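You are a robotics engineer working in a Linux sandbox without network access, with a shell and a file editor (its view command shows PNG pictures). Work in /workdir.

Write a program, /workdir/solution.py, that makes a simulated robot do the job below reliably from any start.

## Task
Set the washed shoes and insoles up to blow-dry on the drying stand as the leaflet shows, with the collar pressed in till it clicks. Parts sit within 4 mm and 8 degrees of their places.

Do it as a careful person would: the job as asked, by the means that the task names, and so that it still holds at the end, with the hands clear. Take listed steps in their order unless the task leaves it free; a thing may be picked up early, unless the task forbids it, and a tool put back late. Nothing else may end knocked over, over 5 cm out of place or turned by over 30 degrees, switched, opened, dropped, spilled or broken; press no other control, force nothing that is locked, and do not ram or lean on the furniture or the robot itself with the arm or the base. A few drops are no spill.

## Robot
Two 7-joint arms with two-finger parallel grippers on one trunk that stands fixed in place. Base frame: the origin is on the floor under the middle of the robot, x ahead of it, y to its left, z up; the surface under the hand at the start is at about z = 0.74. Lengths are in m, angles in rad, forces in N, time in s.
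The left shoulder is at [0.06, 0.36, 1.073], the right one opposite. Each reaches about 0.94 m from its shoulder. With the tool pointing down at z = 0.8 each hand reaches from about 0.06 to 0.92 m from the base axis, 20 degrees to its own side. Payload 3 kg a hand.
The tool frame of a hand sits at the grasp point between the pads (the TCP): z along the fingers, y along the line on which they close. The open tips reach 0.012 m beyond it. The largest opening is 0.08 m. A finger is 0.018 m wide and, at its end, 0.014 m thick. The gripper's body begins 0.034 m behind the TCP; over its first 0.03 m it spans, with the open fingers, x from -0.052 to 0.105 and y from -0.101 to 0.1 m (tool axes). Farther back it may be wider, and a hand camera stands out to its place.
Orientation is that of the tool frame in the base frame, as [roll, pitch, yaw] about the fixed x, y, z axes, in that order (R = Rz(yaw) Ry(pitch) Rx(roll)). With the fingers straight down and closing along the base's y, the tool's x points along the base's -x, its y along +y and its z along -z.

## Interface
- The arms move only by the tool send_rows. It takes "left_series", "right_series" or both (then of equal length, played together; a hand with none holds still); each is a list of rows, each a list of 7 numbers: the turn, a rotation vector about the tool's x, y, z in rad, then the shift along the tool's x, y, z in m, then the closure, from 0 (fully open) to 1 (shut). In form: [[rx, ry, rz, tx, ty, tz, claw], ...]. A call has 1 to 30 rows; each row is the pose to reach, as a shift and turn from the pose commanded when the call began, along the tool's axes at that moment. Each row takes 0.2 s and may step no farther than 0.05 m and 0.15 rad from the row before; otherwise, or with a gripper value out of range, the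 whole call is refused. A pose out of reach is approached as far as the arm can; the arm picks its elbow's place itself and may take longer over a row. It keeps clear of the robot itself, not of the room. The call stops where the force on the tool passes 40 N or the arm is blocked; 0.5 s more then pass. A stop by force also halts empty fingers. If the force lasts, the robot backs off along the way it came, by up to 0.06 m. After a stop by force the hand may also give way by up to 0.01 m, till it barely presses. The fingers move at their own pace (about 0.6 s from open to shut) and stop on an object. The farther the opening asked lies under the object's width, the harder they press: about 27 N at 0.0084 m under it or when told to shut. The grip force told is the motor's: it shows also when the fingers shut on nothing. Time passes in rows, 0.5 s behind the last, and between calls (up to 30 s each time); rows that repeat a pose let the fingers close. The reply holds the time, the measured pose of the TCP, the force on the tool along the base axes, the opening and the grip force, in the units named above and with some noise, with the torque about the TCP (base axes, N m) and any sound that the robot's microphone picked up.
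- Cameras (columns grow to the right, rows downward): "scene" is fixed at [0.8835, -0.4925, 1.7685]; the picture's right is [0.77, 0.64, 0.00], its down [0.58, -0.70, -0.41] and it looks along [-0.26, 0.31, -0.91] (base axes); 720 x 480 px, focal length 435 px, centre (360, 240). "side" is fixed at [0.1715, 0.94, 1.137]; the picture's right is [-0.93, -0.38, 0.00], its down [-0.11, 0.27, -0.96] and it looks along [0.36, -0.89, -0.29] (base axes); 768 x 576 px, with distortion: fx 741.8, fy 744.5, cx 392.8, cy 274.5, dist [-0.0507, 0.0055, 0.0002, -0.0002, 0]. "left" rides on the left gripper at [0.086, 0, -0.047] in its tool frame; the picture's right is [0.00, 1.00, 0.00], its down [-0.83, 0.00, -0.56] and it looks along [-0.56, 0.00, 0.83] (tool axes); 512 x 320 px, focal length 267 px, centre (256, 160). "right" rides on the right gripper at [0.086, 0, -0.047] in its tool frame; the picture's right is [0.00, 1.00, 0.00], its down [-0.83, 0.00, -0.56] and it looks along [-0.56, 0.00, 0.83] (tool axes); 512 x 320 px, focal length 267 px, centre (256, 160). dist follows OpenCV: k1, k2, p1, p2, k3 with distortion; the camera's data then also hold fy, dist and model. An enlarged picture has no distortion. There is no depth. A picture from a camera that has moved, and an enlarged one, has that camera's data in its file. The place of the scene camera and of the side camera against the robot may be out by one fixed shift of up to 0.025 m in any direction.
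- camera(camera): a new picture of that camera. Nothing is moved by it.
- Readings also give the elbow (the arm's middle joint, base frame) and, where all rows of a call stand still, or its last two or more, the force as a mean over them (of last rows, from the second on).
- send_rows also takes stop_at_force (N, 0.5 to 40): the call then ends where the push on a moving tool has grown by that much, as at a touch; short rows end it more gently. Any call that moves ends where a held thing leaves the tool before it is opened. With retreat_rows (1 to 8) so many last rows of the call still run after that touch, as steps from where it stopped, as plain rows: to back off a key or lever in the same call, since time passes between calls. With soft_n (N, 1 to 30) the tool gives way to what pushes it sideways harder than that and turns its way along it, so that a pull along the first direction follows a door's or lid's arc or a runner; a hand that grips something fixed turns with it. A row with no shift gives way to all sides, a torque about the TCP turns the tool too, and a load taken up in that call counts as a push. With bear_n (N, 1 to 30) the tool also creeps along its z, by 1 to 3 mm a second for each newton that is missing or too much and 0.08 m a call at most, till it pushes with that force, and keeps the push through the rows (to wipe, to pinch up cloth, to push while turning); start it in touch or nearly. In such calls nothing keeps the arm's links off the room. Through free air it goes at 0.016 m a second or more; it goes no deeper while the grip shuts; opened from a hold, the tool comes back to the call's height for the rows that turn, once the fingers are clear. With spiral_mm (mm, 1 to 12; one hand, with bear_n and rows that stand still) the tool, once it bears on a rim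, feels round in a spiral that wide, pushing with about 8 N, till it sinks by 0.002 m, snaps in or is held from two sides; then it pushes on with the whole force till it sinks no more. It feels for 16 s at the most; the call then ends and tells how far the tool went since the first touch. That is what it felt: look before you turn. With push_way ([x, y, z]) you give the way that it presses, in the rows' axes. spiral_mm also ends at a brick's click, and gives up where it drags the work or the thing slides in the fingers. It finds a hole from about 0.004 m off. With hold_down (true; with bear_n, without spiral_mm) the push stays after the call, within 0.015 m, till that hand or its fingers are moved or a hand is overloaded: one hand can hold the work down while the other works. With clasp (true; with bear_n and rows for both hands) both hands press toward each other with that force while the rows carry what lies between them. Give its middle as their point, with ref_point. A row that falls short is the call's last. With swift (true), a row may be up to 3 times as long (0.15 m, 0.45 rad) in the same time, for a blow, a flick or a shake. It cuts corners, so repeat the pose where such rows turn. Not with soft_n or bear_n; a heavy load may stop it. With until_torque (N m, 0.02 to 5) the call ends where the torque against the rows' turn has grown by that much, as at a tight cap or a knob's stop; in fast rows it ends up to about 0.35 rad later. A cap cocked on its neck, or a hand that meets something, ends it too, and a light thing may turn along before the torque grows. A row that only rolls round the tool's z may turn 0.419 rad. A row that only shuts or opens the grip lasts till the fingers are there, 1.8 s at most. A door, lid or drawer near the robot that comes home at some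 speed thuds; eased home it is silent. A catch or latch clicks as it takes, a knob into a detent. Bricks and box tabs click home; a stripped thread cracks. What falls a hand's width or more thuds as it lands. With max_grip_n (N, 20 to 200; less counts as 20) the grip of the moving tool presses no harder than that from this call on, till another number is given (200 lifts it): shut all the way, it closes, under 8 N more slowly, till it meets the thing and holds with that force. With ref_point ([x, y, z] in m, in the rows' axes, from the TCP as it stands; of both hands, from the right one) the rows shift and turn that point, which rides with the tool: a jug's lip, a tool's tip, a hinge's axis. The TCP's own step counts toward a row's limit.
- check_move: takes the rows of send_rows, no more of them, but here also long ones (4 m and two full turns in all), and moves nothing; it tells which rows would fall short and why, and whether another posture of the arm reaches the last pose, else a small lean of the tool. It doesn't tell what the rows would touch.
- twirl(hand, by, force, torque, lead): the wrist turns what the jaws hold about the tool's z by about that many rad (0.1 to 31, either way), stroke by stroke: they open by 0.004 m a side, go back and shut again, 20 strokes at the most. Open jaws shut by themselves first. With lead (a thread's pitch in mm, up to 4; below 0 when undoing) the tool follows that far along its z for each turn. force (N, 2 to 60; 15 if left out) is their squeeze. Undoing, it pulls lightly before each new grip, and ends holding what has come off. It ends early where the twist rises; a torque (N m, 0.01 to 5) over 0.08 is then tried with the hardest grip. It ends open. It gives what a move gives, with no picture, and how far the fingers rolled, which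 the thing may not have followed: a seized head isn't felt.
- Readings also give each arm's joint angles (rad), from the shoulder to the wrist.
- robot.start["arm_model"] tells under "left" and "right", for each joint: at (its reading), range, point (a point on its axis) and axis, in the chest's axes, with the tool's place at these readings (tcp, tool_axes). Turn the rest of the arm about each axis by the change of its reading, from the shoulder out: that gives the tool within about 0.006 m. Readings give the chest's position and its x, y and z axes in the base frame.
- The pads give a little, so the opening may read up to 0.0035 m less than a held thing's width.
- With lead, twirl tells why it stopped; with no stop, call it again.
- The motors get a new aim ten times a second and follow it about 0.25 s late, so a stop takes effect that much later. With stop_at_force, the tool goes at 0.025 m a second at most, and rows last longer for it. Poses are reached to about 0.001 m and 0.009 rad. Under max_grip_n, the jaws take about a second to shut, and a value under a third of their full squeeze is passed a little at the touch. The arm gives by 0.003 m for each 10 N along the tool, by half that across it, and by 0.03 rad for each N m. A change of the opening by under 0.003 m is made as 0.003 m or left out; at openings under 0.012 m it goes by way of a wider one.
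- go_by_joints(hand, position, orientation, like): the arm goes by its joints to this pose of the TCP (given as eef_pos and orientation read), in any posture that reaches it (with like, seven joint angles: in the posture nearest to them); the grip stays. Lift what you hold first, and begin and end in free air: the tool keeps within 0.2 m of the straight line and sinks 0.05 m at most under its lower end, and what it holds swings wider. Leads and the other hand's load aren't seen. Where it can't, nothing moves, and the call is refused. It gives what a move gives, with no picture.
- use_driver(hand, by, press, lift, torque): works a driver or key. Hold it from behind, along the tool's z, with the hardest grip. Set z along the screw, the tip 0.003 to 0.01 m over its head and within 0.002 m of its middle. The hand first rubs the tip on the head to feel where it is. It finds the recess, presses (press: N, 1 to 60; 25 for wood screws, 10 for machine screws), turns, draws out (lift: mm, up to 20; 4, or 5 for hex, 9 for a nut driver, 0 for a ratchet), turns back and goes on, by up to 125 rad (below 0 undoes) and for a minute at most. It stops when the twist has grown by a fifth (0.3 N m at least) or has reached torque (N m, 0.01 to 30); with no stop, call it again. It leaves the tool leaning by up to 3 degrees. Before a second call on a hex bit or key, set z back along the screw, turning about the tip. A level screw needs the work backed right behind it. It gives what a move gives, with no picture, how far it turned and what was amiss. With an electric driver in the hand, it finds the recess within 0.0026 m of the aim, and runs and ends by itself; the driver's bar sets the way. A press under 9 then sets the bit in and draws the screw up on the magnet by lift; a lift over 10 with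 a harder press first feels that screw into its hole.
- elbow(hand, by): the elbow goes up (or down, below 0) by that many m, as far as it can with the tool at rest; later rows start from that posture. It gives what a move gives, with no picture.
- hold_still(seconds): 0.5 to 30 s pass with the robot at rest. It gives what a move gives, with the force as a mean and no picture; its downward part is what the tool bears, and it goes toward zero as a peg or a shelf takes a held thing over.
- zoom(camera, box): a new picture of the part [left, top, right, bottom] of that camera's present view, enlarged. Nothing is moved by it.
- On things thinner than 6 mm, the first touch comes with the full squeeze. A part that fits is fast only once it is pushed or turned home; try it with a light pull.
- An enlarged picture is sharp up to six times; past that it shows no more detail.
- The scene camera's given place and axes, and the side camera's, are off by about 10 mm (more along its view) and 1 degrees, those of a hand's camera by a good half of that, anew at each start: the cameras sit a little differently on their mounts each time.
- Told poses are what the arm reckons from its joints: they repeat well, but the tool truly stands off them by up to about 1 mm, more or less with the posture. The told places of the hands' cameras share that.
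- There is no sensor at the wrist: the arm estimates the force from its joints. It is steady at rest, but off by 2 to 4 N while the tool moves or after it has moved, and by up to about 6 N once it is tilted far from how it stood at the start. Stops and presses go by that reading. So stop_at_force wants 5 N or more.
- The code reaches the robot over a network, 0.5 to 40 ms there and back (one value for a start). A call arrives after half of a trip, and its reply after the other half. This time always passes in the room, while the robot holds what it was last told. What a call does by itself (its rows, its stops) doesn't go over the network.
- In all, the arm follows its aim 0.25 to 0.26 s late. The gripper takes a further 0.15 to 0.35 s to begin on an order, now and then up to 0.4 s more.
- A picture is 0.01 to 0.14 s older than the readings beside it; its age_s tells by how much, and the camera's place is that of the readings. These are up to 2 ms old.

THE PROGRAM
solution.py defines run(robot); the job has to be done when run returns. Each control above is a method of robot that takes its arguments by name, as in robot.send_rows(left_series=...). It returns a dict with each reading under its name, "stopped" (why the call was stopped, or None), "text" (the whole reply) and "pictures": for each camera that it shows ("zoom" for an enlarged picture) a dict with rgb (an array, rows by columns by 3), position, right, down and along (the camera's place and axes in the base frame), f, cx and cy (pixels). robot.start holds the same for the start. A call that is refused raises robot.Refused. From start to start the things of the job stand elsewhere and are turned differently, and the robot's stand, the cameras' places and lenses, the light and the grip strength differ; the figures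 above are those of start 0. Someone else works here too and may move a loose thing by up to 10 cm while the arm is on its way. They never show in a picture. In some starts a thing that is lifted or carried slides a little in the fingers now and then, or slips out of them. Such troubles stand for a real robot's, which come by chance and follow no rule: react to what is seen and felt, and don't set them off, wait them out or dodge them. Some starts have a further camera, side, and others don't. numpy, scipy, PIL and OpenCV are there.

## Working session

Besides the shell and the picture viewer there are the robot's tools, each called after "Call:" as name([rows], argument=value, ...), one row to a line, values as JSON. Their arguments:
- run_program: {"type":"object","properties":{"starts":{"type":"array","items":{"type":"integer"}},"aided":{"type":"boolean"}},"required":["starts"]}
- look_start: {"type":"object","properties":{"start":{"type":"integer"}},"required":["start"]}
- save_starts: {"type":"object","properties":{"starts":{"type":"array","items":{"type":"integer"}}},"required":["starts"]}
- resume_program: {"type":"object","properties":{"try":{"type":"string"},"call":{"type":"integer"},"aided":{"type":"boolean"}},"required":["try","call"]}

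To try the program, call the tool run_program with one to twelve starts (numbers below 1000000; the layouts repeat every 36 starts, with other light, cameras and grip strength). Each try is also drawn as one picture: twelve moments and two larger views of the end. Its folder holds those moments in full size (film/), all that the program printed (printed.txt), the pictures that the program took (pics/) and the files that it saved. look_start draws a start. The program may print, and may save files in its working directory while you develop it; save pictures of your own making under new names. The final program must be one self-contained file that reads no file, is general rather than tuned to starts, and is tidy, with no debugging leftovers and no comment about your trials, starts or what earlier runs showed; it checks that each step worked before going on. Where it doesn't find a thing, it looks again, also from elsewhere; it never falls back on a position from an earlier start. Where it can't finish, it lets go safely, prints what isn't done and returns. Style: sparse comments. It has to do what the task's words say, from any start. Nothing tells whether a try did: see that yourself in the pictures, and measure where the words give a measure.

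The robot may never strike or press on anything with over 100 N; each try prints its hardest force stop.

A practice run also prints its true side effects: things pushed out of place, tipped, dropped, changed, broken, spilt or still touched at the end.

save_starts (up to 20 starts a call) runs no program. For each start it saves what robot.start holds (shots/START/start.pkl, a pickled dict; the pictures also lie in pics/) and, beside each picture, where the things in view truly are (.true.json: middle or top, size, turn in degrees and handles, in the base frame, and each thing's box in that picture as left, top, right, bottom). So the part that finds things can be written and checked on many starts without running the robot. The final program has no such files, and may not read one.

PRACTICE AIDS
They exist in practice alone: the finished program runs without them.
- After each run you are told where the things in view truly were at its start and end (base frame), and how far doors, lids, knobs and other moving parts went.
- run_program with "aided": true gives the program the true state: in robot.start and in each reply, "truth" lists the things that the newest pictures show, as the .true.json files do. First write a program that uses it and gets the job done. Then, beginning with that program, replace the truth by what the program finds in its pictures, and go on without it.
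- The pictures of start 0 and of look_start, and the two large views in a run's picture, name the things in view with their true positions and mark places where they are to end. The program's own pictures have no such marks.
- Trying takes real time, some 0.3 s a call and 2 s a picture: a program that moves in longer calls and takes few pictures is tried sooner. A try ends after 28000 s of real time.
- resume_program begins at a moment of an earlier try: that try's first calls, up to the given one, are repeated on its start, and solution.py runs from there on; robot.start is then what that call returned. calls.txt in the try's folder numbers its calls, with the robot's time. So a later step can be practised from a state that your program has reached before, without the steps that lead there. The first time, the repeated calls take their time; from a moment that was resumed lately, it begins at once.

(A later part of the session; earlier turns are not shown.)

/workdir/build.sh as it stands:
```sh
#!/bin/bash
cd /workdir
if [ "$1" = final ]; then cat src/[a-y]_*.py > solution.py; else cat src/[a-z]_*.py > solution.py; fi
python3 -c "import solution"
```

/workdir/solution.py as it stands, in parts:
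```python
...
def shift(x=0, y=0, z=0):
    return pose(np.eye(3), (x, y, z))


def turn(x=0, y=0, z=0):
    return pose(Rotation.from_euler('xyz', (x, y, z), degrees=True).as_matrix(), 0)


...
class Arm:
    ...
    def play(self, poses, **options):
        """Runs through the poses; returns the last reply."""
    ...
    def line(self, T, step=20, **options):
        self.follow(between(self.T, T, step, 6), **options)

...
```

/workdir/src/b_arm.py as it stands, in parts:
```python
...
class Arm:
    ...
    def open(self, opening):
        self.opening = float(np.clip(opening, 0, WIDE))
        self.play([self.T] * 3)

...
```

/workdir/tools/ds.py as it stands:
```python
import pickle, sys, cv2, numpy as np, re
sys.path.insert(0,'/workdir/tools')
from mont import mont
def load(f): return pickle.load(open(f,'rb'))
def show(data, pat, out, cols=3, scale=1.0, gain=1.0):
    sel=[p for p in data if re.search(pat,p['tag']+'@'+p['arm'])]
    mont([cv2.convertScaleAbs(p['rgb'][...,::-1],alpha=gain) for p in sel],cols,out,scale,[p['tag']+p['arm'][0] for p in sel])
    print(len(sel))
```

View /workdir/runs/012_start8/film.png

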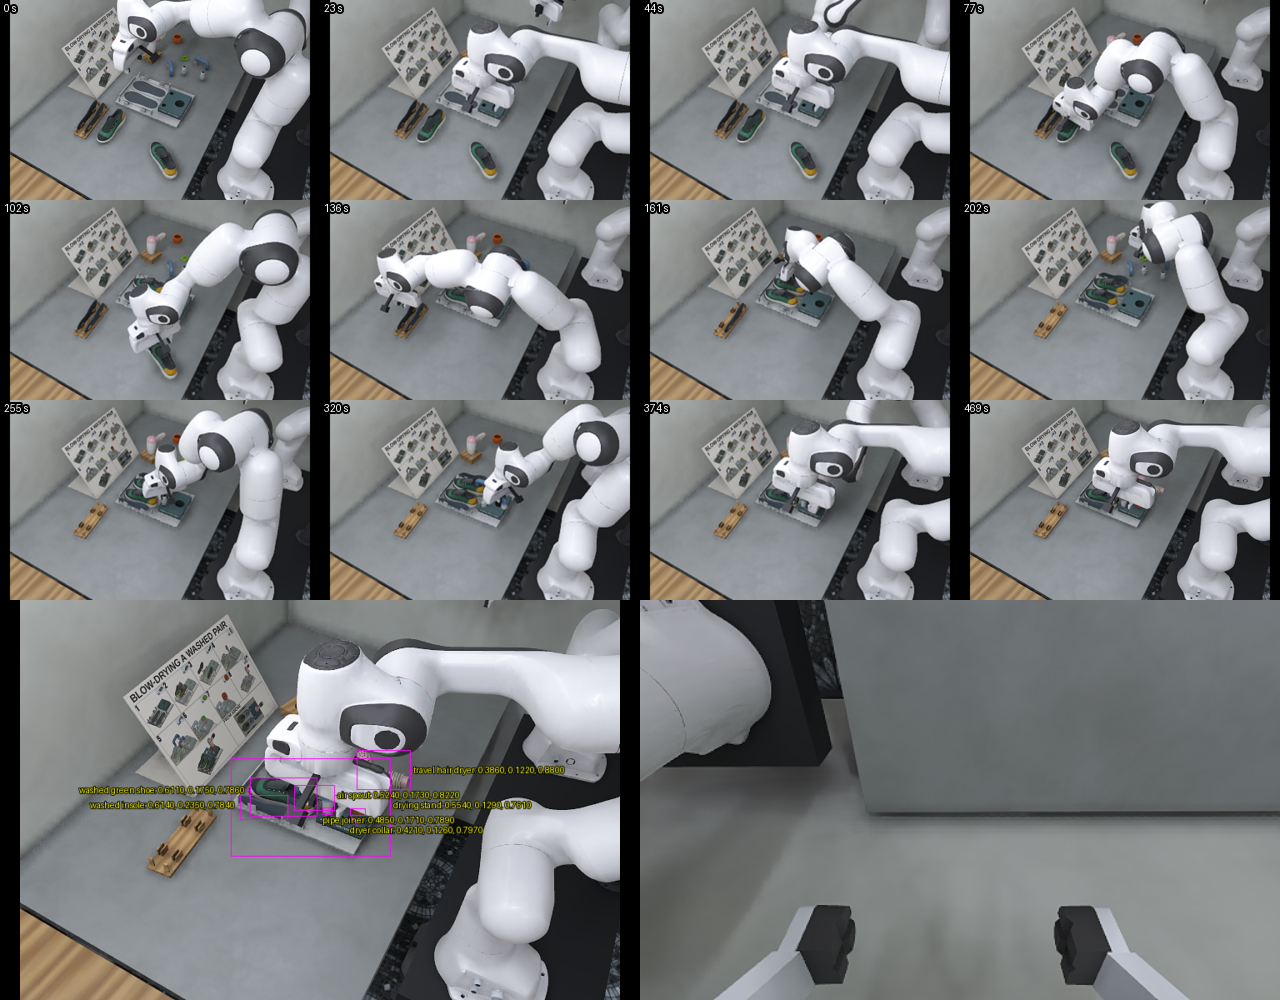

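```bash
cd /workdir; cat runs/012_start8/log.txt | cut -c1-260
```

```text
[18 33s]  fit dryer 8 q 0.52 [ 744.5 -154.1    2.4    0.4   -1.1 -102. ] moved 6.8 1.2
[18 33s] things ['stand', 'shoe', 'insole', 'joiner', 'spout', 'shoe', 'insole', 'joiner', 'spout', 'cartridge', 'dryer', 'collar', 'dryer holder', 'insole rack', 'leaflet']
[32 62s] mounts {'left': array([-1.38, -1.09, -5.44,  0.05,  0.54,  0.28]), 'right': array([-0.14, -0.72, -3.81, -0.06,  0.17, -0.07])} cpu 0.2
[32 62s]     stand [ 553.8  130.4   -0.     0.    -0.  -178.7] moved 0.5 0.3
[32 62s] mounts {'left': array([-1.31, -1.47, -5.54,  0.05,  0.61,  0.28]), 'right': array([ 0.62, -0.55, -8.49,  0.05,  0.13, -0.09])} cpu 1.9
[32 62s]     stand [ 554.1  130.8   -0.     0.     0.  -178.7] moved 0.5 0.1
[32 62s]     shoe [358.7 422.6   0.    0.   -0.  146.4] moved 1.7 0.4
[32 62s]     insole [732.9 396.5  10.    4.6  -0.  -85.7] moved 2.9 4.6
[32 62s]     joiner [ 509.2 -110.3    0.     0.    -0.    98. ] moved 0.7 0.0
[32 62s]     spout [ 451.4 -225.3    0.    -0.     0.   -12. ] moved 1.8 1.0
[32 62s]     shoe [643.  391.8   0.   -0.    0.  -92.2] moved 1.3 0.2
[32 62s]     insole [773.1 398.8  10.    5.2  -0.  -85.4] moved 3.2 5.2
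[32 62s]     joiner [ 403.8 -119.3    0.     0.     0.    88. ] moved 1.1 0.0
[32 62s]     spout [ 588.1 -102.6    0.     0.     0.   -55.7] moved 0.5 0.7
[32 62s]     cartridge [ 560.4 -239.1   -0.    -0.    -0.  -123.9] moved 0.4 0.1
[32 62s]     dryer [ 745.6 -155.4    5.8    2.2   -0.7 -102.9] moved 3.8 2.0
[32 62s]     collar [ 672.9 -371.8   -0.    -0.     0.   -40. ] moved 0.8 0.0
[32 62s]     dryer holder [ 739.8 -151.3   -0.     0.     0.  -102. ] moved 0.7 0.0
[32 62s]     insole rack [751.8 398.    0.   -0.   -0.  -86.4] moved 1.3 0.4
[32 62s]     leaflet [914.7  64.9   0.   -0.   -0.  -89.4] moved 2.0 0.4
[32 62s] plan shoe 12.8 1
[32 62s] TAKE left shoe grasp [14.  0. 40. 10.  0.  0.] opening 71.5 tool [642.5 377.8  40.   10.    0.  -92.2]
[34 69s]  fit shoe 1 q 0.94 [642.5 390.1   0.    0.    0.  -92.3] moved 1.8 0.1
[36 70s]  fit shoe 1 q 0.95 [642.7 390.2  -0.   -0.    0.  -92.1] moved 0.2 0.2
[42 78s]   open left 0 -> gap 53.5 F [-0.8  0.   0.1] q [-0.14  0.58  0.09  2.19 -0.14  0.21 -1.54]
[43 78s]  grip shoe q 0.94 delta [ 0.9  0.1  0.4 -0.6  1.2  0.3]
[44 80s] PUT [ 615.1   88.2   12.     0.     0.  -178.7] tool [ 600.3   88.    52.3    9.4   -1.2 -178.6] F [-0.2  0.  -2.6]
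[46 85s]  fit stand 1 q 0.89 [ 554.   130.2   -0.     0.     0.  -178.6] moved 0.6 0.1
[47 85s]  grip shoe q 0.83 delta [ 1.1 -0.4  1.3 -0.7  1.8  0.5]
[51 88s]  fit stand 1 q 0.81 [ 554.   130.2   -0.     0.     0.  -178.6] moved 0.1 0.0
[52 88s]  grip shoe q 0.90 delta [-0.6 -0.3  0.5 -0.2  2.6  0.5]
[56 92s]   rows {'stop_at_force': 7} F [-0.4  0.  -1.6] gap 0.0532 STOP stopped in row 3 (left hand): FORCE []
[56 92s] put: left 1.2
[57 92s]  grip shoe q 0.92 delta [-0.1 -0.2  0.8 -0.4  2.4  0.5]
[58 94s]   open left 65.2 -> gap 65.3 F [-0.3 -0.1 -0.4] q [-0.09  0.69  0.52  2.01 -0.31  0.51 -2.53]
[60 96s]  fit shoe 1 q 0.86 [ 614.9   86.3   12.     0.     0.  -178.3] moved 1.4 0.3
[61 96s]  fit stand 1 q 0.89 [ 553.8  130.1   -0.     0.     0.  -178.6] moved 0.2 0.0
[61 96s] placed [-0.   1.2 -0.  -0.   0.   0.3]
[61 96s] plan shoe 13.8 1
[61 96s] TAKE left shoe grasp [ 14.    0.   40.  -10.3  14.8 177.3] opening 71.5 tool [347.  430.4  40.  -10.3  14.8 -36.3]
[63 102s]  fit shoe 1 q 0.91 [358.8 422.2  -0.   -0.   -0.  146.4] moved 0.5 0.0
[65 103s]  fit shoe 1 q 0.91 [358.7 422.6  -0.   -0.   -0.  146.4] moved 0.4 0.0
[71 111s]   open left 0 -> gap 53.5 F [-2.1  0.1 -0.1] q [-0.47  0.17  0.21  2.81 -0.26  0.48 -0.61]
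[72 111s]  grip shoe q 0.99 delta [-0.   0.  -1.4  0.1  0.  -0.2]
[73 112s] PUT [ 612.8  175.5   12.     0.     0.  -178.6] tool [598.4 174.9  50.6 -10.3  14.7  -1.6] F [-1.2  1.3 -2. ]
[75 116s]  fit stand 1 q 0.88 [ 555.4  130.6   -0.     0.     0.  -178.7] moved 1.6 0.1
[76 116s]  grip shoe q 0.99 delta [-0.2 -0.4 -2.4 -0.1 -0.7 -0. ]
[80 120s]  fit stand 1 q 0.90 [ 555.2  130.3   -0.     0.     0.  -178.7] moved 0.4 0.0
[81 120s]  grip shoe q 0.95 delta [-0.2 -0.7 -2.4 -0.2 -1.2 -0.1]
[85 124s]   rows {'stop_at_force': 7} F [-0.4  1.  -2.5] gap 0.0535 STOP stopped in row 2 (left hand): FORCE []
[85 124s] put: left 3.3
[86 124s]  grip shoe q 0.92 delta [-0.  -0.4 -1.6  0.2 -0.4 -0.1]
[87 125s]   open left 65.5 -> gap 65.6 F [-0.4  0.9 -0.9] q [-0.09  0.65  0.38  1.95  0.02  0.81  0.22]
[89 127s]  fit shoe 1 q 0.89 [ 613.1  175.9   12.     0.     0.  -178.8] moved 1.1 0.1
[90 127s]  fit stand 1 q 0.81 [ 554.6  130.6   -0.     0.    -0.  -178.7] moved 0.7 0.0
[90 127s] placed [ 0.5  0.   0.  -0.   0.  -0.1]
[90 127s] plan insole 16.4 1
[90 127s] TAKE left insole grasp [-15.   0.  34.   0.   0.   0.] opening 20 tool [771.9 413.8  44.    0.    0.  -85.4]
[92 136s]  fit insole 1 q 0.89 [772.1 397.6  10.    2.9  -0.  -86.2] moved 1.6 2.4
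[94 137s]  fit insole 1 q 0.96 [772.4 397.4  10.    3.2  -0.  -86.2] moved 0.4 0.3
[100 145s]   open left 0 -> gap 3.5 F [-1.5  0.8 -0.5] q [-0.37  0.96  0.38  1.41 -0.41  0.88 -1.36]
[101 145s]  grip insole q 1.00 delta [-0.   0.7 -0.   0.   0.  -0. ]
[102 147s] PUT [ 617.1   30.6   12.1   -6.    -0.  -178.7] tool [ 632.2   28.    46.    -6.    -0.  -178.7] F [-1.4  1.   0.2]
[104 152s]  fit stand 1 q 0.86 [ 554.1  130.8   -0.     0.    -0.  -178.7] moved 0.5 0.0
[105 152s]  grip insole q 0.95 delta [-0.   0.4 -0.  -0.   0.   0. ]
[109 155s]  fit stand 1 q 0.88 [ 554.   130.4   -0.     0.    -0.  -178.7] moved 0.3 0.0
[110 155s]  grip insole q 0.91 delta [-0.   0.4 -0.  -0.   0.   0. ]
[114 161s]   rows {'stop_at_force': 7} F [-0.5 -0.3  0.4] gap 0.0035 STOP stopped in row 9 (left hand): FORCE []
[114 161s] put: left -0.4
[115 161s]  grip insole q 1.00 delta [-0.   0.6 -0.  -0.  -0.   0. ]
[116 162s]   open left 11 -> gap 11.3 F [-0.4  0.9 -0.9] q [-0.01  0.92  0.66  1.64 -0.79  0.93 -2.12]
[118 164s]  fit insole 1 q 0.90 [ 617.8   31.5   12.1   -6.3    0.  -178.9] moved 1.5 0.4
[119 164s]  fit stand 1 q 0.80 [ 553.8  130.4   -0.     0.    -0.  -178.6] moved 0.2 0.1
[119 164s] placed [-1.3 -1.9  0.1 -6.3  0.  -0.3]
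[119 164s] plan insole 15.9 1
[119 164s] TAKE left insole grasp [10.  0. 39.  0.  0.  0.] opening 20 tool [733.6 386.6  49.    0.    0.  -85.7]
[121 170s]  fit insole 1 q 0.98 [732.5 394.8  10.    1.6  -0.  -86.7] moved 1.8 3.1
[123 171s]  fit insole 1 q 0.97 [734.9 394.8  10.    4.7  -0.1 -86.1] moved 2.3 3.2
[129 179s]   open left 0 -> gap 3.5 F [-1.2  0.4 -0.2] q [-0.37  0.83  0.38  1.66 -0.42  0.74 -1.29]
[130 179s]  grip insole q 1.00 delta [-0.   0.8  0.   0.   0.  -0. ]
[131 181s] PUT [ 611.6  233.2   12.1    6.    -0.  -178.6] tool [ 601.5  237.9   50.8    6.    -0.  -178.6] F [-1.1  0.6 -0.4]
[133 185s]  fit stand 1 q 0.79 [ 553.6  129.6   -0.     0.    -0.  -178.8] moved 0.9 0.2
[134 185s]  grip insole q 0.98 delta [ 0.   0.7  0.   0.   0.  -0. ]
[138 188s]  fit stand 1 q 0.84 [ 553.7  130.    -0.     0.     0.  -178.8] moved 0.4 0.0
[139 188s]  grip insole q 0.98 delta [ 0.   0.2 -0.   0.   0.  -0. ]
[143 194s]   rows {'stop_at_force': 7} F [ 0.1 -0.3  0.3] gap 0.0035 STOP stopped in row 9 (left hand): FORCE []
[143 194s] put: left -0.2
[144 194s]  grip insole q 0.95 delta [-0.   0.4 -0.  -0.   0.  -0. ]
[145 195s]   open left 11 -> gap 11.3 F [-0.2  0.  -0.5] q [-0.59  0.7   0.73  2.15 -0.71  0.54 -2.47]
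[147 197s]  fit insole 1 q 0.89 [ 614.4  232.8   12.1    5.3    0.  -178.3] moved 2.6 0.8
[148 197s]  fit stand 1 q 0.81 [ 553.9  130.    -0.     0.     0.  -178.8] moved 0.2 0.0
[148 197s] placed [-2.4  0.9  0.1  5.3  0.   0.5]
[148 197s] plan joiner 12.0 1
[148 197s] TAKE left joiner grasp [ 0.  0. 53.  0.  0.  0.] opening 38 tool [ 509.2 -110.3   53.    -0.     0.   -97. ]
[150 202s]  fit joiner 1 q 0.87 [ 509.9 -110.9   -0.     0.    -0.    98. ] moved 0.9 0.0
[152 203s]  fit joiner 1 q 0.84 [ 509.9 -110.8   -0.     0.    -0.    98. ] moved 0.1 0.0
[158 212s]   open left 0 -> gap 18.9 F [-0.3 -0.5  0. ] q [ 0.35  0.79  0.49  1.77 -0.54  0.72 -0.56]
[159 212s]  grip joiner q 0.68 delta [-0.6  0.9  0.3 -0.3  1.2 -0. ]
[160 214s] PUT [486.8  84.6  18.   -0.   -0.  -58.8] tool [485.8  84.7  71.3  -0.3  -1.2 -58.8] F [ 0.2  1.3 -0.7]
[162 216s]  fit stand 1 q 0.83 [ 555.2  130.4    0.     0.     0.  -178.7] moved 1.3 0.1
[163 216s]  grip joiner q 0.80 delta [-0.3  1.2 -0.7 -0.3  0.  -0. ]
[167 219s]  fit stand 1 q 0.88 [ 555.   130.7    0.     0.     0.  -178.7] moved 0.3 0.0
[168 219s]  grip joiner q 0.81 delta [ 0.   0.7 -0.6 -0.3  0.3 -0. ]
[172 225s]   rows {'stop_at_force': 7} F [-1.   1.2  0.9] gap 0.0189 STOP stopped in row 9 (left hand): FORCE []
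[173 227s]   rows {'bear_n': 10} F [-3.2  2.6  8.3] gap 0.0189 STOP  []
[173 227s] {'stopped': None, 'time': 227.3, 'chest position': [-0.0003, 0.0, 1.0731], 'chest axes': [[1.0, 0.0, 0.0002], [0.0, 1.0, 0.0], [-0.0002, 0.0, 1.0]]}
[173 227s] time: 227.3
left_eef_pos: [0.4876, 0.0848, 0.8111]
left_orientation: [-3.14, 0.007, 2.117]
left_contact_force: [-3.2, 2.6, 8.3]
left_mean force: [-3.35, 2.76, 9.31]
left_ft_torque: [-0.09, 0.15, 0.02]
left_finger_gap: 0.0189
left_grip_force: 44.4
left_joint angles: [0.094, 0.415, 0.429, 2.347, -0.39
[173 227s] put: left 0.7
[174 227s]  grip joiner q 0.83 delta [ 0.5  0.5 -1.2 -0.2 -0.7  0. ]
[175 229s]   open left 30.9 -> gap 31.1 F [-0.7  1.8  0.8] q [ 0.09  0.41  0.43  2.35 -0.39  0.43 -0.18]
[177 231s]  fit joiner 1 q 0.89 [488.6  84.4  18.   -0.   -0.  -58.7] moved 1.0 0.0
[178 231s]  fit stand 1 q 0.81 [ 555.1  130.3    0.     0.     0.  -178.8] moved 0.4 0.1
[178 231s] placed [ -0.5   0.5   0.   -0.   -0.  120.1]
[178 231s] plan joiner 12.1 1
[178 231s] TAKE left joiner grasp [ 0.  0. 53.  0.  0.  0.] opening 38 tool [ 403.8 -119.3   53.    -0.    -0.   -92. ]
[180 235s]  fit joiner 1 q 0.84 [ 403.8 -120.5   -0.     0.    -0.    88. ] moved 1.2 0.0
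[182 236s]  fit joiner 1 q 0.84 [ 403.9 -121.    -0.     0.    -0.    88. ] moved 0.6 0.0
[188 244s]   open left 0 -> gap 19.2 F [-1.   1.4  0.5] q [ 0.43  0.66  0.51  2.02 -0.56  0.6  -0.29]
[189 244s]  grip joiner q 0.73 delta [ 0.   1.   0.7 -0.3  1.3  0. ]
[190 245s] PUT [486.2 172.8  18.   -0.   -0.  -43.8] tool [485.5 172.1  71.7  -0.3  -1.3 -43.8] F [-1.3  1.5 -0.2]
[192 249s]  fit stand 1 q 0.77 [ 555.   130.3    0.     0.     0.  -178.8] moved 0.1 0.0
[193 249s]  grip joiner q 0.88 delta [ 1.5  0.8 -0.5 -0.4 -0.5 -0. ]
[197 252s]  fit stand 1 q 0.80 [ 555.1  130.     0.     0.     0.  -178.7] moved 0.3 0.1
[198 252s]  grip joiner q 0.91 delta [ 1.1  0.6 -0.4 -0.3 -0.   0. ]
[202 258s]   rows {'stop_at_force': 7} F [-2.   0.6  0. ] gap 0.0192 STOP stopped in row 9 (left hand): FORCE []
[203 260s]   rows {'bear_n': 10} F [-4.7  1.9 10.2] gap 0.0192 STOP  []
[203 260s] put: left 0.9
[204 260s]  grip joiner q 0.86 delta [ 1.4  0.5 -0.9 -0.2 -0.6 -0. ]
[205 262s]   open left 31.2 -> gap 31.1 F [-0.5  0.4 -0.2] q [-0.04  0.33  0.4   2.49 -0.34  0.37 -0.1 ]
[207 264s]  fit joiner 1 q 0.94 [486.2 172.5  18.    0.   -0.  -43.7] moved 0.2 0.0
[208 264s]  fit stand 1 q 0.79 [ 554.9  130.2    0.     0.     0.  -178.7] moved 0.3 0.1
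[208 264s] placed [ -0.3   0.2   0.   -0.    0.  135.1]
[208 264s] plan spout 12.2 1
[208 264s] TAKE left spout grasp [17.  0. 47.  0.  0.  0.] opening 40 tool [ 597.7 -116.6   47.     0.     0.   -55.7]
[210 268s]  fit spout 1 q 0.94 [ 588.8 -102.5   -0.     0.     0.   -55.5] moved 0.7 0.2
[212 269s]  fit spout 1 q 0.95 [ 588.7 -102.4   -0.     0.     0.   -55.4] moved 0.1 0.1
[218 277s]   open left 0 -> gap 20.5 F [ 0.   0.5 -0.1] q [ 0.4   0.96  0.42  1.43 -0.47  0.85  0.  ]
[219 277s]  grip spout q 0.90 delta [-0.9  0.8 -0.6  0.1  0.1 -0.4]
[220 278s] PUT [ 525.4   85.5   56.     0.     0.  -178.7] tool [ 509.3   86.   102.4    0.1   -0.1 -179.1] F [-0.1  0.6 -0.6]
[222 283s]  fit stand 1 q 0.85 [ 554.2  129.8    0.     0.     0.  -178.5] moved 0.8 0.2
[223 283s]  grip spout q 0.98 delta [-0.1  0.8  0.2  0.3  0.9 -0.1]
[227 286s]  fit stand 1 q 0.87 [ 554.6  130.     0.     0.     0.  -178.5] moved 0.4 0.0
[228 286s]  grip spout q 0.97 delta [ 0.4  0.5 -0.3  0.2  0.4 -0.1]
[232 292s]   rows {'stop_at_force': 7} F [0.  1.1 0.7] gap 0.0205 STOP stopped in row 9 (left hand): FORCE []
[233 294s]   rows {'bear_n': 10} F [-0.2  0.9 10.2] gap 0.0205 STOP  []
[233 294s] put: left -0.8
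[234 294s]  grip spout q 1.00 delta [ 1.   0.5 -1.4  0.2 -1.2 -0.2]
[235 296s]   open left 32.5 -> gap 32.4 F [-0.5  0.4  0.1] q [-0.39  0.55  0.9   2.26 -0.72  0.66 -2.07]
[237 298s]  fit spout 1 q 0.97 [ 527.1   85.7   56.     0.     0.  -178.5] moved 2.0 0.0
[238 298s]  fit stand 1 q 0.86 [ 554.4  130.1    0.     0.     0.  -178.6] moved 0.2 0.1
[238 298s] placed [-2.2 -0.3 -0.  -0.  -0.   0.1]
[238 298s] plan spout 12.3 1
[238 298s] TAKE left spout grasp [  17.    0.   47.    0.    0. -180.] opening 40 tool [ 468.1 -228.8   47.     0.    -0.   168. ]
[240 302s]  fit spout 1 q 0.73 [ 451.4 -226.5   -0.    -0.    -0.   -11.4] moved 1.3 0.6
[242 303s]  fit spout 1 q 0.72 [ 451.3 -226.9   -0.    -0.    -0.   -11.2] moved 0.4 0.2
[248 311s]   open left 0 -> gap 20.5 F [ 0.   1.1 -0.4] q [ 0.41  1.1   0.75  1.4  -0.82  0.97 -1.97]
[249 311s]  grip spout q 0.76 delta [ 0.5  0.2 -1.6 -0.3  0.3  0.1]
[250 313s] PUT [ 522.8  173.3   56.     0.     0.  -178.6] tool [506.4 172.7 101.4  -0.3  -0.3   1.5] F [-0.8 -0.2 -0.6]
[253 322s]  fit stand 1 q 0.83 [ 554.5  130.4    0.     0.     0.  -178.8] moved 0.3 0.2
[254 322s]  grip spout q 0.80 delta [-0.8  0.  -0.8 -0.4  1.3  0.2]
[258 325s]  fit stand 1 q 0.78 [ 554.7  130.5    0.     0.     0.  -178.7] moved 0.3 0.0
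[259 325s]  grip spout q 0.82 delta [-0.7  0.2 -1.5 -0.5  0.4  0.2]
[263 330s]   rows {'stop_at_force': 7} F [-0.1  0.5  0.5] gap 0.0205 STOP stopped in row 8 (left hand): FORCE []
[264 333s]   rows {'bear_n': 10} F [-0.8  1.7 10.2] gap 0.0205 STOP  []
[264 333s] put: left 0.4
[265 333s]  grip spout q 0.75 delta [-0.9  0.   0.  -0.2  6.3  0.1]
[266 335s]   open left 32.5 -> gap 32.4 F [-0.5  1.5  0.5] q [-0.28  0.3   0.63  2.44 -0.39  0.47  0.7 ]
[268 337s]  fit spout 1 q 0.71 [ 522.9  173.5   56.     0.     0.  -178.8] moved 0.5 0.1
[269 337s]  fit stand 1 q 0.83 [ 554.4  130.5   -0.     0.     0.  -178.7] moved 0.3 0.1
[269 337s] placed [ 0.1  0.3 -0.   0.  -0.  -0.1]
[269 337s] plan cartridge 24.1 1
[270 342s] TAKE right cartridge grasp [ 0.  0. 22.  0.  0.  0.] opening 21.8 tool [ 560.4 -239.1   22.     0.     0.    56.1]
[272 348s]  fit cartridge 1 q 0.99 [ 561.7 -237.4    0.    -0.    -0.  -124.3] moved 2.3 0.3
[274 349s]  fit cartridge 1 q 0.97 [ 561.3 -237.6    0.    -0.    -0.  -124.3] moved 0.5 0.0
[280 357s]   open right 0 -> gap 5.1 F [-0.8  0.7  2.5] q [ 0.01  0.53  0.19  2.29 -0.29  0.34 -0.53]
[281 357s]  grip cartridge q 0.92 delta [-1.9 -0.3  2.   0.2 -0.3 -0. ]
[282 358s] PUT [ 422.5  127.5   18.     0.     0.  -178.7] tool [ 424.4  127.2   42.     0.2    0.3 -178.7] F [ 0.3  0.3 -1.3]
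[284 364s]  fit stand 1 q 0.43 [ 552.9  131.4    0.     0.     0.  -178.6] moved 1.7 0.1
[285 364s]  grip cartridge q 0.99 delta [-2.6 -0.5  2.1  0.2 -0.7  0. ]
[289 368s]  fit stand 1 q 0.43 [ 550.9  130.7    0.     0.     0.  -178.5] moved 2.1 0.1
[290 368s]  grip cartridge q 0.97 delta [-2.4 -0.5  2.2  0.1 -0.6  0. ]
[294 373s] put: left -2.1
[295 373s]  grip cartridge q 0.00 delta [ 0. -0.  0.  0.  0.  0.]
[296 374s]   open right 12.8 -> gap 13.2 F [-1.8 -0.2  1.4] q [ 0.35  0.76  0.58  1.94 -0.7   0.65 -1.78]
[298 376s]  fit cartridge 1 q 0.00 [ 418.9  127.2   18.     0.     0.  -178.5] moved 0.0 0.0
[299 376s]  fit stand 1 q 0.42 [ 550.5  133.9    0.     0.     0.  -178.2] moved 3.3 0.3
[299 376s] placed [-0.3  2.5  0.   0.  -0.  -0.3]
[299 376s] plan collar 12.3 1
[299 376s] TAKE right collar grasp [ 0.  0. 30.  0.  0.  0.] opening 74 tool [ 672.9 -371.8   30.     0.     0.    50. ]
[301 382s]  fit collar 1 q 0.73 [ 674.3 -369.5    0.    -0.     0.   -40. ] moved 2.6 0.0
[303 384s]  fit collar 1 q 0.62 [ 673.9 -370.2    0.    -0.    -0.   -40. ] moved 0.7 0.0
[309 392s]   open right 0 -> gap 55.6 F [-0.6 -0.4  1.3] q [-0.17  0.68  0.15  1.94 -0.2   0.54 -0.76]
[310 392s]  grip collar q 0.85 delta [-1.6 -0.6  2.6 -0.  -0.3  0. ]
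[311 394s] PUT [418.5 129.7  34.   -0.   -0.   16.8] tool [416.8 129.8  66.6  -0.    0.3  16.8] F [-0.9  0.1 -0.6]
[313 399s]  fit stand 1 q 0.41 [ 551.4  132.3    0.     0.     0.  -178.1] moved 1.9 0.0
[314 399s]  grip collar q 0.97 delta [-1.7 -0.8  2.9 -0.1 -0.2  0. ]
[317 401s]  fit stand 1 q 0.56 [ 553.   131.4   -0.     0.     0.  -178.7] moved 1.8 0.6
[318 401s]  grip collar q 0.97 delta [-1.5 -0.9  2.7 -0.1 -0.1 -0. ]
[322 405s]   rows {'stop_at_force': 7} F [-1.2  0.5  1.2] gap 0.0556 STOP stopped in row 4 (right hand): FORCE []
[323 422s]   rows {'bear_n': 25, 'spiral_mm': 4} F [-2.7 -0.7  8. ] gap 0.0556 STOP  []
[323 422s] put: left 3.9
[324 422s]  grip collar q 0.95 delta [-1.1 -0.8  2.6 -0.1  1.6 -0. ]
[325 424s]   open right 67.6 -> gap 67.5 F [-1.7 -0.3  1.3] q [ 0.68  0.59  0.25  1.97 -0.19  0.62  0.73]
[327 426s]  fit collar 1 q 0.44 [423.5 126.5  34.   -0.   -0.   16.3] moved 3.2 0.0
[328 426s]  fit stand 1 q 0.54 [ 554.4  130.    -0.    -0.     0.  -178.7] moved 2.0 0.0
[328 426s] placed [  -1.1    0.6   -0.    -0.     0.  -165. ]
[328 426s] plan dryer 12.2 1
[328 426s] TAKE right dryer grasp [   0.    0.  112.    0.    0. -180.] opening 76.4 tool [ 741.6 -153.1  117.7   -2.2    0.7   77.1]
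[330 431s]  fit dryer 1 q 0.77 [ 744.1 -156.1    5.8    2.2   -0.7 -102.9] moved 1.6 0.1
[332 432s]  fit dryer 1 q 0.78 [ 744.  -156.4    5.8    2.2   -0.7 -102.9] moved 0.3 0.0
[338 440s]   open right 0 -> gap 55.6 F [ 0.9 -0.4  1.5] q [ 0.09  0.75  0.25  1.55 -0.26  0.84 -0.89]
[339 440s]  grip dryer q 0.81 delta [-0.5 -0.3  1.7 -0.9 -1.5  0.1]
[340 442s] PUT [ 422.4  127.1   46.    -0.     0.  -178.7] tool [421.9 127.5 159.7  -0.9   1.6   1.3] F [-0.3  0.  -2.2]
[342 446s]  fit stand 1 q 0.57 [ 555.9  129.3   -0.    -0.     0.  -178.4] moved 1.7 0.3
[343 446s]  grip dryer q 0.84 delta [ 0.3 -1.1  0.1 -1.6 -3.1 -0.4]
[347 449s]  fit stand 1 q 0.47 [ 555.9  128.9   -0.    -0.     0.  -178.7] moved 0.4 0.3
[348 449s]  grip dryer q 0.88 delta [ 0.5 -0.9  0.3 -1.7 -3.4 -0.4]
[352 453s]   rows {'stop_at_force': 7} F [-0.4  0.6 -0.8] gap 0.0556 STOP stopped in row 3 (right hand): FORCE []
[353 461s]   rows {'bear_n': 8, 'spiral_mm': 4} F [ 0.5  0.7 -1.9] gap 0.0556 STOP stopped in row 5 (right hand): it sank and bears again, or is held from two sides; the commanded pose is now the measured one []
[353 461s] put: left 20.1
[354 461s]  grip dryer q 0.89 delta [ 0.4 -1.2  0.1 -1.7 -2.9 -0.3]
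[355 463s]   open right 67.6 -> gap 67.5 F [-0.1  1.1 -0.2] q [ 0.59  0.41  0.34  1.94 -0.14  0.88  0.99]
[357 465s]  fit dryer 1 q 0.24 [ 423.7  124.9   46.    -0.     0.  -178.3] moved 1.0 0.5
[358 465s]  fit stand 1 q 0.72 [ 556.1  128.7   -0.    -0.     0.  -178.5] moved 0.3 0.2
[358 465s] placed [ 0.5  0.3 -0.  -0.   0.   0.2]
```

```bash
cd /workdir; ls runs/012_start8/pics | head -30; sed -n 1,40p tools/fitdev.py; python3 - <<'E'
import pickle,numpy as np
d=pickle.load(open('tmp/data1.pkl','rb'))
print(type(d),len(d)); print({k:(v if not hasattr(v,'shape') or v.size<20 else v.shape) for k,v in d[0].items()})
E
cp runs/012_start8/pics/$(ls runs/012_start8/pics | grep left.png | sed -n 3p) tmp/b.png; python3 -c "
import cv2
a=cv2.imread('tmp/b.png'); cv2.imwrite('tmp/a.png',cv2.resize(a[200:320,90:422],None,fx=5,fy=5,interpolation=cv2.INTER_CUBIC))"
```

```text
000_left.json
000_left.png
000_right.json
000_right.png
000_scene.json
000_scene.png
000_side.json
000_side.png
004_left.json
004_left.png
006_left.json
006_left.png
009_left.json
009_left.png
011_left.json
011_left.png
016_right.json
016_right.png
018_right.json
018_right.png
021_right.json
021_right.png
023_right.json
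023_right.png
026_right.json
026_right.png
028_right.json
028_right.png
031_right.json
031_right.png
import sys; sys.path.insert(0,'/workdir/tools')
from ba import cam, mont, pickle, re
from eng import *
def rz(a): return Rot.from_euler('z', a).as_matrix()
def feat(p):
    if 'F' not in p:
        p['F']=cv2.GaussianBlur(np.sqrt(p['rgb'].astype(np.float32)+6),(0,0),0.8)
    return p['F']
def contour(mesh,o,R,Rc,c,p,step,occ=()):
    eye=R.T@(c-o); front=((eye-mesh.mid)*mesh.N).sum(1)>0
    a,b=front[mesh.E[:,2]],front[mesh.E[:,3]]
    E=mesh.E[(a!=b)|(a&b&mesh.sharp)]
    Xc=(mesh.V@R.T+o-c)@Rc; U=Xc[:,:2]/np.maximum(Xc[:,2:],1e-3)*p['f']+[p['cx'],p['cy']]
    E=E[(Xc[E[:,0],2]>0.02)&(Xc[E[:,1],2]>0.02)]
    d=U[E[:,1]]-U[E[:,0]]; l=np.linalg.norm(d,axis=1); cs=np.cumsum(l)
    s=np.arange(step/2,cs[-1],step); i=np.searchsorted(cs,s); t=1-(cs[i]-s)/l[i]
    X=mesh.V[E[i,0]]*(1-t[:,None])+mesh.V[E[i,1]]*t[:,None]
    n=d[i][:,::-1]*[1,-1]/l[i,None]
    Xc=(X@R.T+o-c)@Rc; u=Xc[:,:2]/Xc[:,2:]*p['f']+[p['cx'],p['cy']]
    k=(u[:,0]>3)&(u[:,0]<509)&(u[:,1]>3)&(u[:,1]<317)&~((Xc[:,1]/Xc[:,2]>0.33)&(abs(Xc[:,0]/Xc[:,2])>0.35))
    k[k]=~hidden(mesh,eye,X[k])
    for m2,o2,R2 in occ: k[k]=~hidden(m2,R2.T@(c-o2),(X[k]@R.T+o-o2)@R2)
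    return E[i[k]],t[k],u[k],n[k]
def search(p,u,n,rad):
    L=int(np.ceil(rad))+2; s=np.arange(-L,L+.01,0.5)
    g=(u[:,None]+n[:,None]*s[None,:,None]-0.5).astype(np.float32)
    P=cv2.remap(feat(p),g[...,0],g[...,1],cv2.INTER_LINEAR,borderMode=cv2.BORDER_REPLICATE)
    G=np.linalg.norm(P[:,2:]-P[:,:-2],axis=2); s=s[1:-1]
    pk=np.zeros_like(G); pk[:,1:-1]=(G[:,1:-1]>=G[:,2:])&(G[:,1:-1]>G[:,:-2])
    sc=np.sqrt(G)*pk*np.exp(-.5*(s/(rad*.6))**2); j=np.clip(sc.argmax(1),1,len(s)-2); r=np.arange(len(u))
    a,b,c=G[r,j-1],G[r,j],G[r,j+1]
    off=s[j]+0.5*np.clip(0.5*(a-c)/(a-2*b+c-1e-6),-1,1)
    return off,np.clip(b/0.8,0,1)*(sc.max(1)>0)*(b>0.2)
def fit(build,par,free,insts,C,rads=(3,2,1.5,1,1,.7),fitcam=False,perview=0.0,step=4,prior=1.0,verbose=True):
    """insts: list of dict(o,R,dof,views,occ); par: dict; per-view translation slack"""
    par=dict(par)
    for rad in rads:
        mesh=build(**par); dV=[]
        for k in free:
            q=dict(par); q[k]+=0.01; dV.append((build(**q).V-mesh.V)/0.01)
<class 'tuple'> 2Traceback (most recent call last):
  File "<stdin>", line 3, in <module>
AttributeError: 'list' object has no attribute 'items'
```

View /workdir/tmp/a.png

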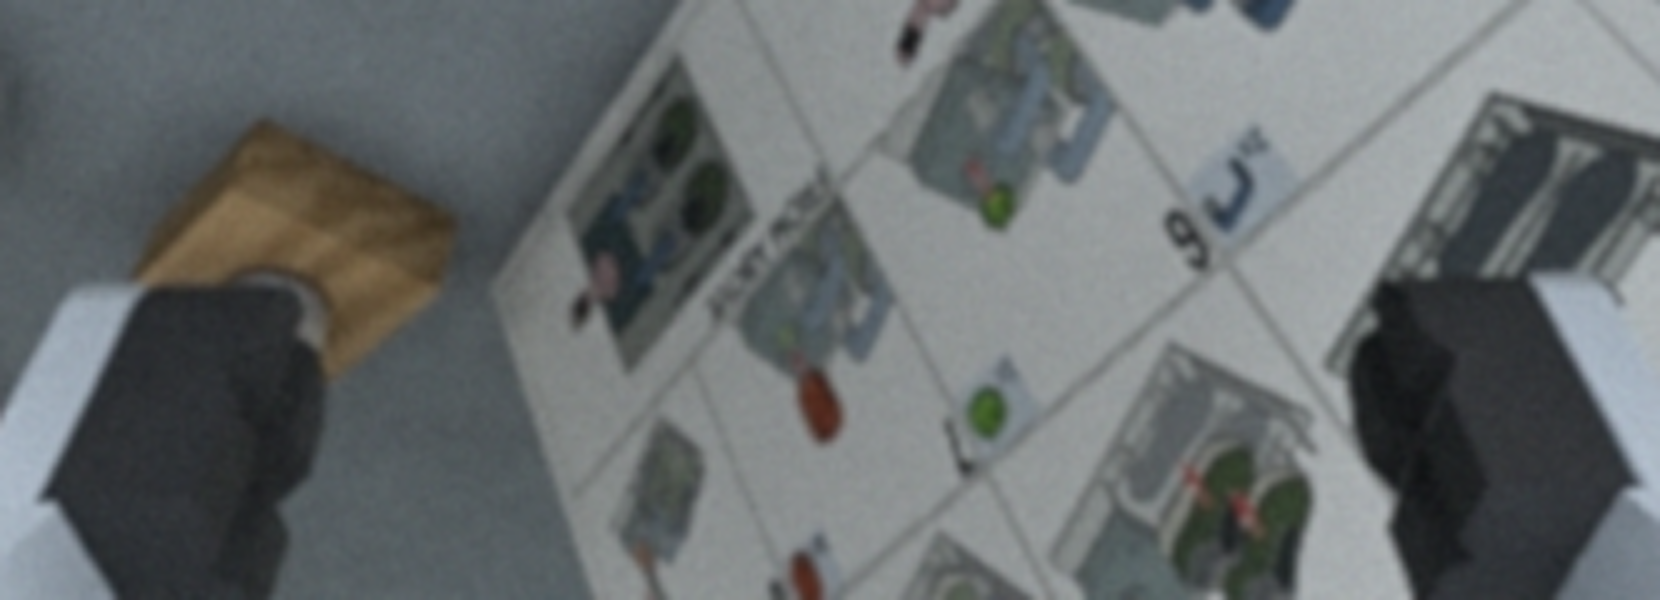

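```bash
cd /workdir; python3 - <<'E'
import pickle,numpy as np
d=pickle.load(open('tmp/data1.pkl','rb'))
print(len(d[0]),type(d[1])); print({k:(v if not hasattr(v,'shape') or v.size<20 else v.shape) for k,v in d[0][0].items()})
E
cat tools/ba.py | head -30; cat runs/012_start8/pics/119_left.json; sed -n 1,12p runs/012_start8/calls.txt | cut -c1-250; ls runs/012_start8/pics | sed -n 30,70p | tr '\n' ' '; cat exp1.py | head -60
```

```text
15 <class 'list'>
{'name': 'drying stand', 'centre': [0.676, -0.043, 0.761], 'size': [0.34, 0.23, 0.042], 'yaw': -94.0, 'tilt': 0, 'foot_top_z': [0.74, 0.782]}
import sys; sys.path.insert(0,'/workdir/tools')
from ds import *
from scipy.spatial.transform import Rotation as Rot
from scipy.optimize import least_squares
def cam(p,d):
    R=np.stack([p['right'],p['down'],p['along']],1)
    U,_,Vt=np.linalg.svd(R); R=U@Vt
    return R@Rot.from_rotvec(d[:3]).as_matrix(), p['position']+R@d[3:6]
def calib(D,arm):
    V=[p for p in D if p['arm']==arm]
    sift=cv2.SIFT_create(600,contrastThreshold=0.02,enable_precise_upscale=True)
    K=[]
    for p in V:
        g=cv2.cvtColor(p['rgb'],cv2.COLOR_RGB2GRAY)
        k,d=sift.detectAndCompute(g,None)
        u=np.array([x.pt for x in k]).reshape(-1,2)+0.5
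        r=np.c_[(u-[p['cx'],p['cy']])/p['f'],np.ones(len(u))]
        keep=~((r[:,1]>0.3)&(abs(r[:,0])>0.3))
        K.append((r[keep],d[keep] if d is not None else None))
    bf=cv2.BFMatcher(); M=[]
    def res(i,j,a,b,d):
        Ri,ci=cam(V[i],d);Rj,cj=cam(V[j],d)
        A=a@Ri.T;B=b@Rj.T;t=cj-ci;t/=np.linalg.norm(t)
        e=np.einsum('ij,ij->i',np.cross(A,B),t[None].repeat(len(A),0))
        return e/np.sqrt((np.cross(t,A)**2).sum(1)/V[j]['f']**2+(np.cross(t,B)**2).sum(1)/V[i]['f']**2)
    for i in range(len(V)):
        for j in range(i):
            if np.linalg.norm(V[i]['position']-V[j]['position'])<0.05 or len(K[i][0])<10 or len(K[j][0])<10: continue
            m=[x for x,y in bf.knnMatch(K[i][1],K[j][1],2) if x.distance<0.6*y.distance]
            if len(m)<8: continue
1 3.6 s send_rows
2 6.4 s send_rows
3 6.5 s camera
4 9.7 s send_rows
5 9.7 s camera
6 12.1 s send_rows
7 12.1 s camera
8 15.3 s send_rows
9 15.3 s camera
10 18.1 s send_rows
11 23.3 s send_rows
12 23.4 s camera
031_right.png 036_left.json 036_left.png 039_left.json 039_left.png 041_left.json 041_left.png 044_left.json 044_left.png 046_left.json 046_left.png 054_left.json 054_left.png 058_left.json 058_left.png 059_left.json 059_left.png 063_left.json 063_left.png 064_left.json 064_left.png 070_left.json 070_left.png 074_left.json 074_left.png 075_left.json 075_left.png 078_left.json 078_left.png 080_left.json 080_left.png 088_left.json 088_left.png 092_left.json 092_left.png 093_left.json 093_left.png 097_left.json 097_left.png 098_left.json 098_left.png def run(robot):
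    L = Arm(robot, 'left'); R = Arm(robot, 'right')
    def fr(name):
        t = truth(robot.start, name)[0]; return np.array([*t['centre'][:2], 0.74]), np.radians(t['yaw'])
    def push(A, name, a, b, yaw):
        o, y = fr(name); a = o + rz(y) @ a; b = o + rz(y) @ b
        A.claw = 1
        travel(A, a + [0, 0, 0.1], down(y + yaw), zs=0.95); A.move(a, hold=3)
        f0 = A.F.copy()
        for k in range(1, 9):
            r = A.move(a + (b - a) * k / 8, hold=3, stop_at_force=14)
            print(name, k, A.mp, (A.F - f0).round(1), r['stopped'])
            if r['stopped']: break
        A.move(a); A.move(a + [0, 0, 0.2], hold=2)
        r = robot.camera(camera='scene')
        print([t for t in r['truth'] if name in t['name']])
    push(L, 'insole holder', [0, -0.032 - 0.020, 0.015], [0, -0.032 - 0.004, 0.015], np.pi / 2 + 0.0 - np.pi / 2)
    travel(L, [0.35, 0.45, 1.05], down(0))
    push(R, 'stand', [0.07, -0.070 - 0.020, 0.035], [0.07, -0.070 - 0.004, 0.035], np.pi)
    push(R, 'dryer holder', [0.045 + 0.020, 0, 0.03], [0.045 + 0.004, 0, 0.03], np.pi / 2)cat: runs/012_start8/pics/119_left.json: No such file or directory
```

```bash
cd /workdir; cat src/a_*.py src/b_*.py src/c_*.py > solution.py; cat >> solution.py <<'E'
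import pickle
def run(robot):
    out=[]
    for side in ('left','right'):
        arm=Arm(robot,side)
        for o in (80,56,30,8,80):
            arm.open(o); arm.play([arm.T]*2)
            for p in (robot.camera(camera=side)['pictures'][side], robot.zoom(camera=side,box=[96,120,416,320])['pictures']['zoom']):
                out.append((side,arm.T.copy(),arm.gap,dict(p)))
        T=arm.T
        for d in (shift(100,0,-100)@T@turn(z=60), shift(-100,0,50)@T@turn(y=25), shift(100,0,0)@T@turn(x=25,z=-70)):
            arm.line(d); arm.play([d]*2)
            out.append((side,arm.T.copy(),arm.gap,dict(robot.camera(camera=side)['pictures'][side])))
        arm.line(T)
    pickle.dump(out,open('fing.pkl','wb'))
E
./build.sh >/dev/null 2>&1 --help; true
```

```text
(no output)
```

```bash
cd /workdir; cat > tmp/exp_f.py <<'E'
import pickle
def run(robot):
    out=[]
    for side in ('left','right'):
        arm=Arm(robot,side)
        for o in (80,56,30,8,80):
            arm.open(o); arm.play([arm.T]*2)
            for p in (robot.camera(camera=side)['pictures'][side], robot.zoom(camera=side,box=[96,120,416,320])['pictures']['zoom']):
                out.append((side,arm.T.copy(),arm.gap,dict(p)))
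        T=arm.T
        for d in (shift(60,0,-20)@T@turn(z=60), shift(-60,0,50)@T@turn(y=25), shift(0,0,30)@T@turn(x=25,z=-70)):
            arm.line(d); arm.play([d]*2)
            out.append((side,arm.T.copy(),arm.gap,dict(robot.camera(camera=side)['pictures'][side])))
        arm.line(T)
    pickle.dump(out,open('fing.pkl','wb'))
E
cat src/a_*.py src/b_*.py src/c_*.py tmp/exp_f.py > solution.py
```

```text
(no output)
```

Call:
run_program(starts=[1], aided=true)

```text
start 1: the program ran to its end; ended at 55 s after 60 calls; force stops 0; side effects: none; picture: runs/013_start1/film.png
truly, at the start (base frame, m): drying stand middle [0.676, -0.043, 0.761], turned -94.0 degrees; washed green shoe middle [0.442, 0.276, 0.774], turned 86.0 degrees; washed insole middle [0.764, 0.294, 0.782], turned -93.0 degrees; pipe joiner middle [0.627, -0.291, 0.771], turned 7.0 degrees; air spout middle [0.588, -0.534, 0.768], turned -28.0 degrees; washed green shoe middle [0.639, 0.277, 0.774], turned -63.0 degrees; washed insole middle [0.804, 0.292, 0.782], turned -93.0 degrees; pipe joiner middle [0.45, -0.309, 0.771], turned 118.0 degrees; air spout middle [0.467, -0.064, 0.768], turned 178.0 degrees; scent cartridge middle [0.538, -0.296, 0.751], turned 53.0 degrees; travel hair dryer middle [0.765, -0.454, 0.761], turned 96.0 degrees; dryer collar middle [0.591, -0.429, 0.76], turned -85.0 degrees; wooden dryer holder middle [0.738, -0.29, 0.758], turned -90.0 degrees; wooden insole holder middle [0.785, 0.293, 0.76], turned -93.0 degrees; leaflet middle [0.917, -0.04, 0.873], turned -90.0 degrees
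truly, at the end (base frame, m): drying stand middle [0.676, -0.043, 0.761], turned -94.0 degrees; washed green shoe middle [0.442, 0.276, 0.774], turned 86.0 degrees; washed insole middle [0.764, 0.294, 0.782], turned -93.0 degrees; pipe joiner middle [0.627, -0.291, 0.771], turned 7.0 degrees; air spout middle [0.588, -0.534, 0.768], turned -28.0 degrees; washed green shoe middle [0.639, 0.277, 0.774], turned -63.0 degrees; washed insole middle [0.804, 0.292, 0.782], turned -93.0 degrees; pipe joiner middle [0.45, -0.309, 0.771], turned 118.0 degrees; air spout middle [0.467, -0.064, 0.768], turned 178.0 degrees; scent cartridge middle [0.538, -0.296, 0.751], turned 53.0 degrees; travel hair dryer middle [0.765, -0.454, 0.761], turned 96.0 degrees; dryer collar middle [0.591, -0.429, 0.76], turned -85.0 degrees; wooden dryer holder middle [0.738, -0.29, 0.758], turned -90.0 degrees; wooden insole holder middle [0.785, 0.293, 0.76], turned -93.0 degrees; leaflet middle [0.917, -0.04, 0.873], turned -90.0 degrees
```

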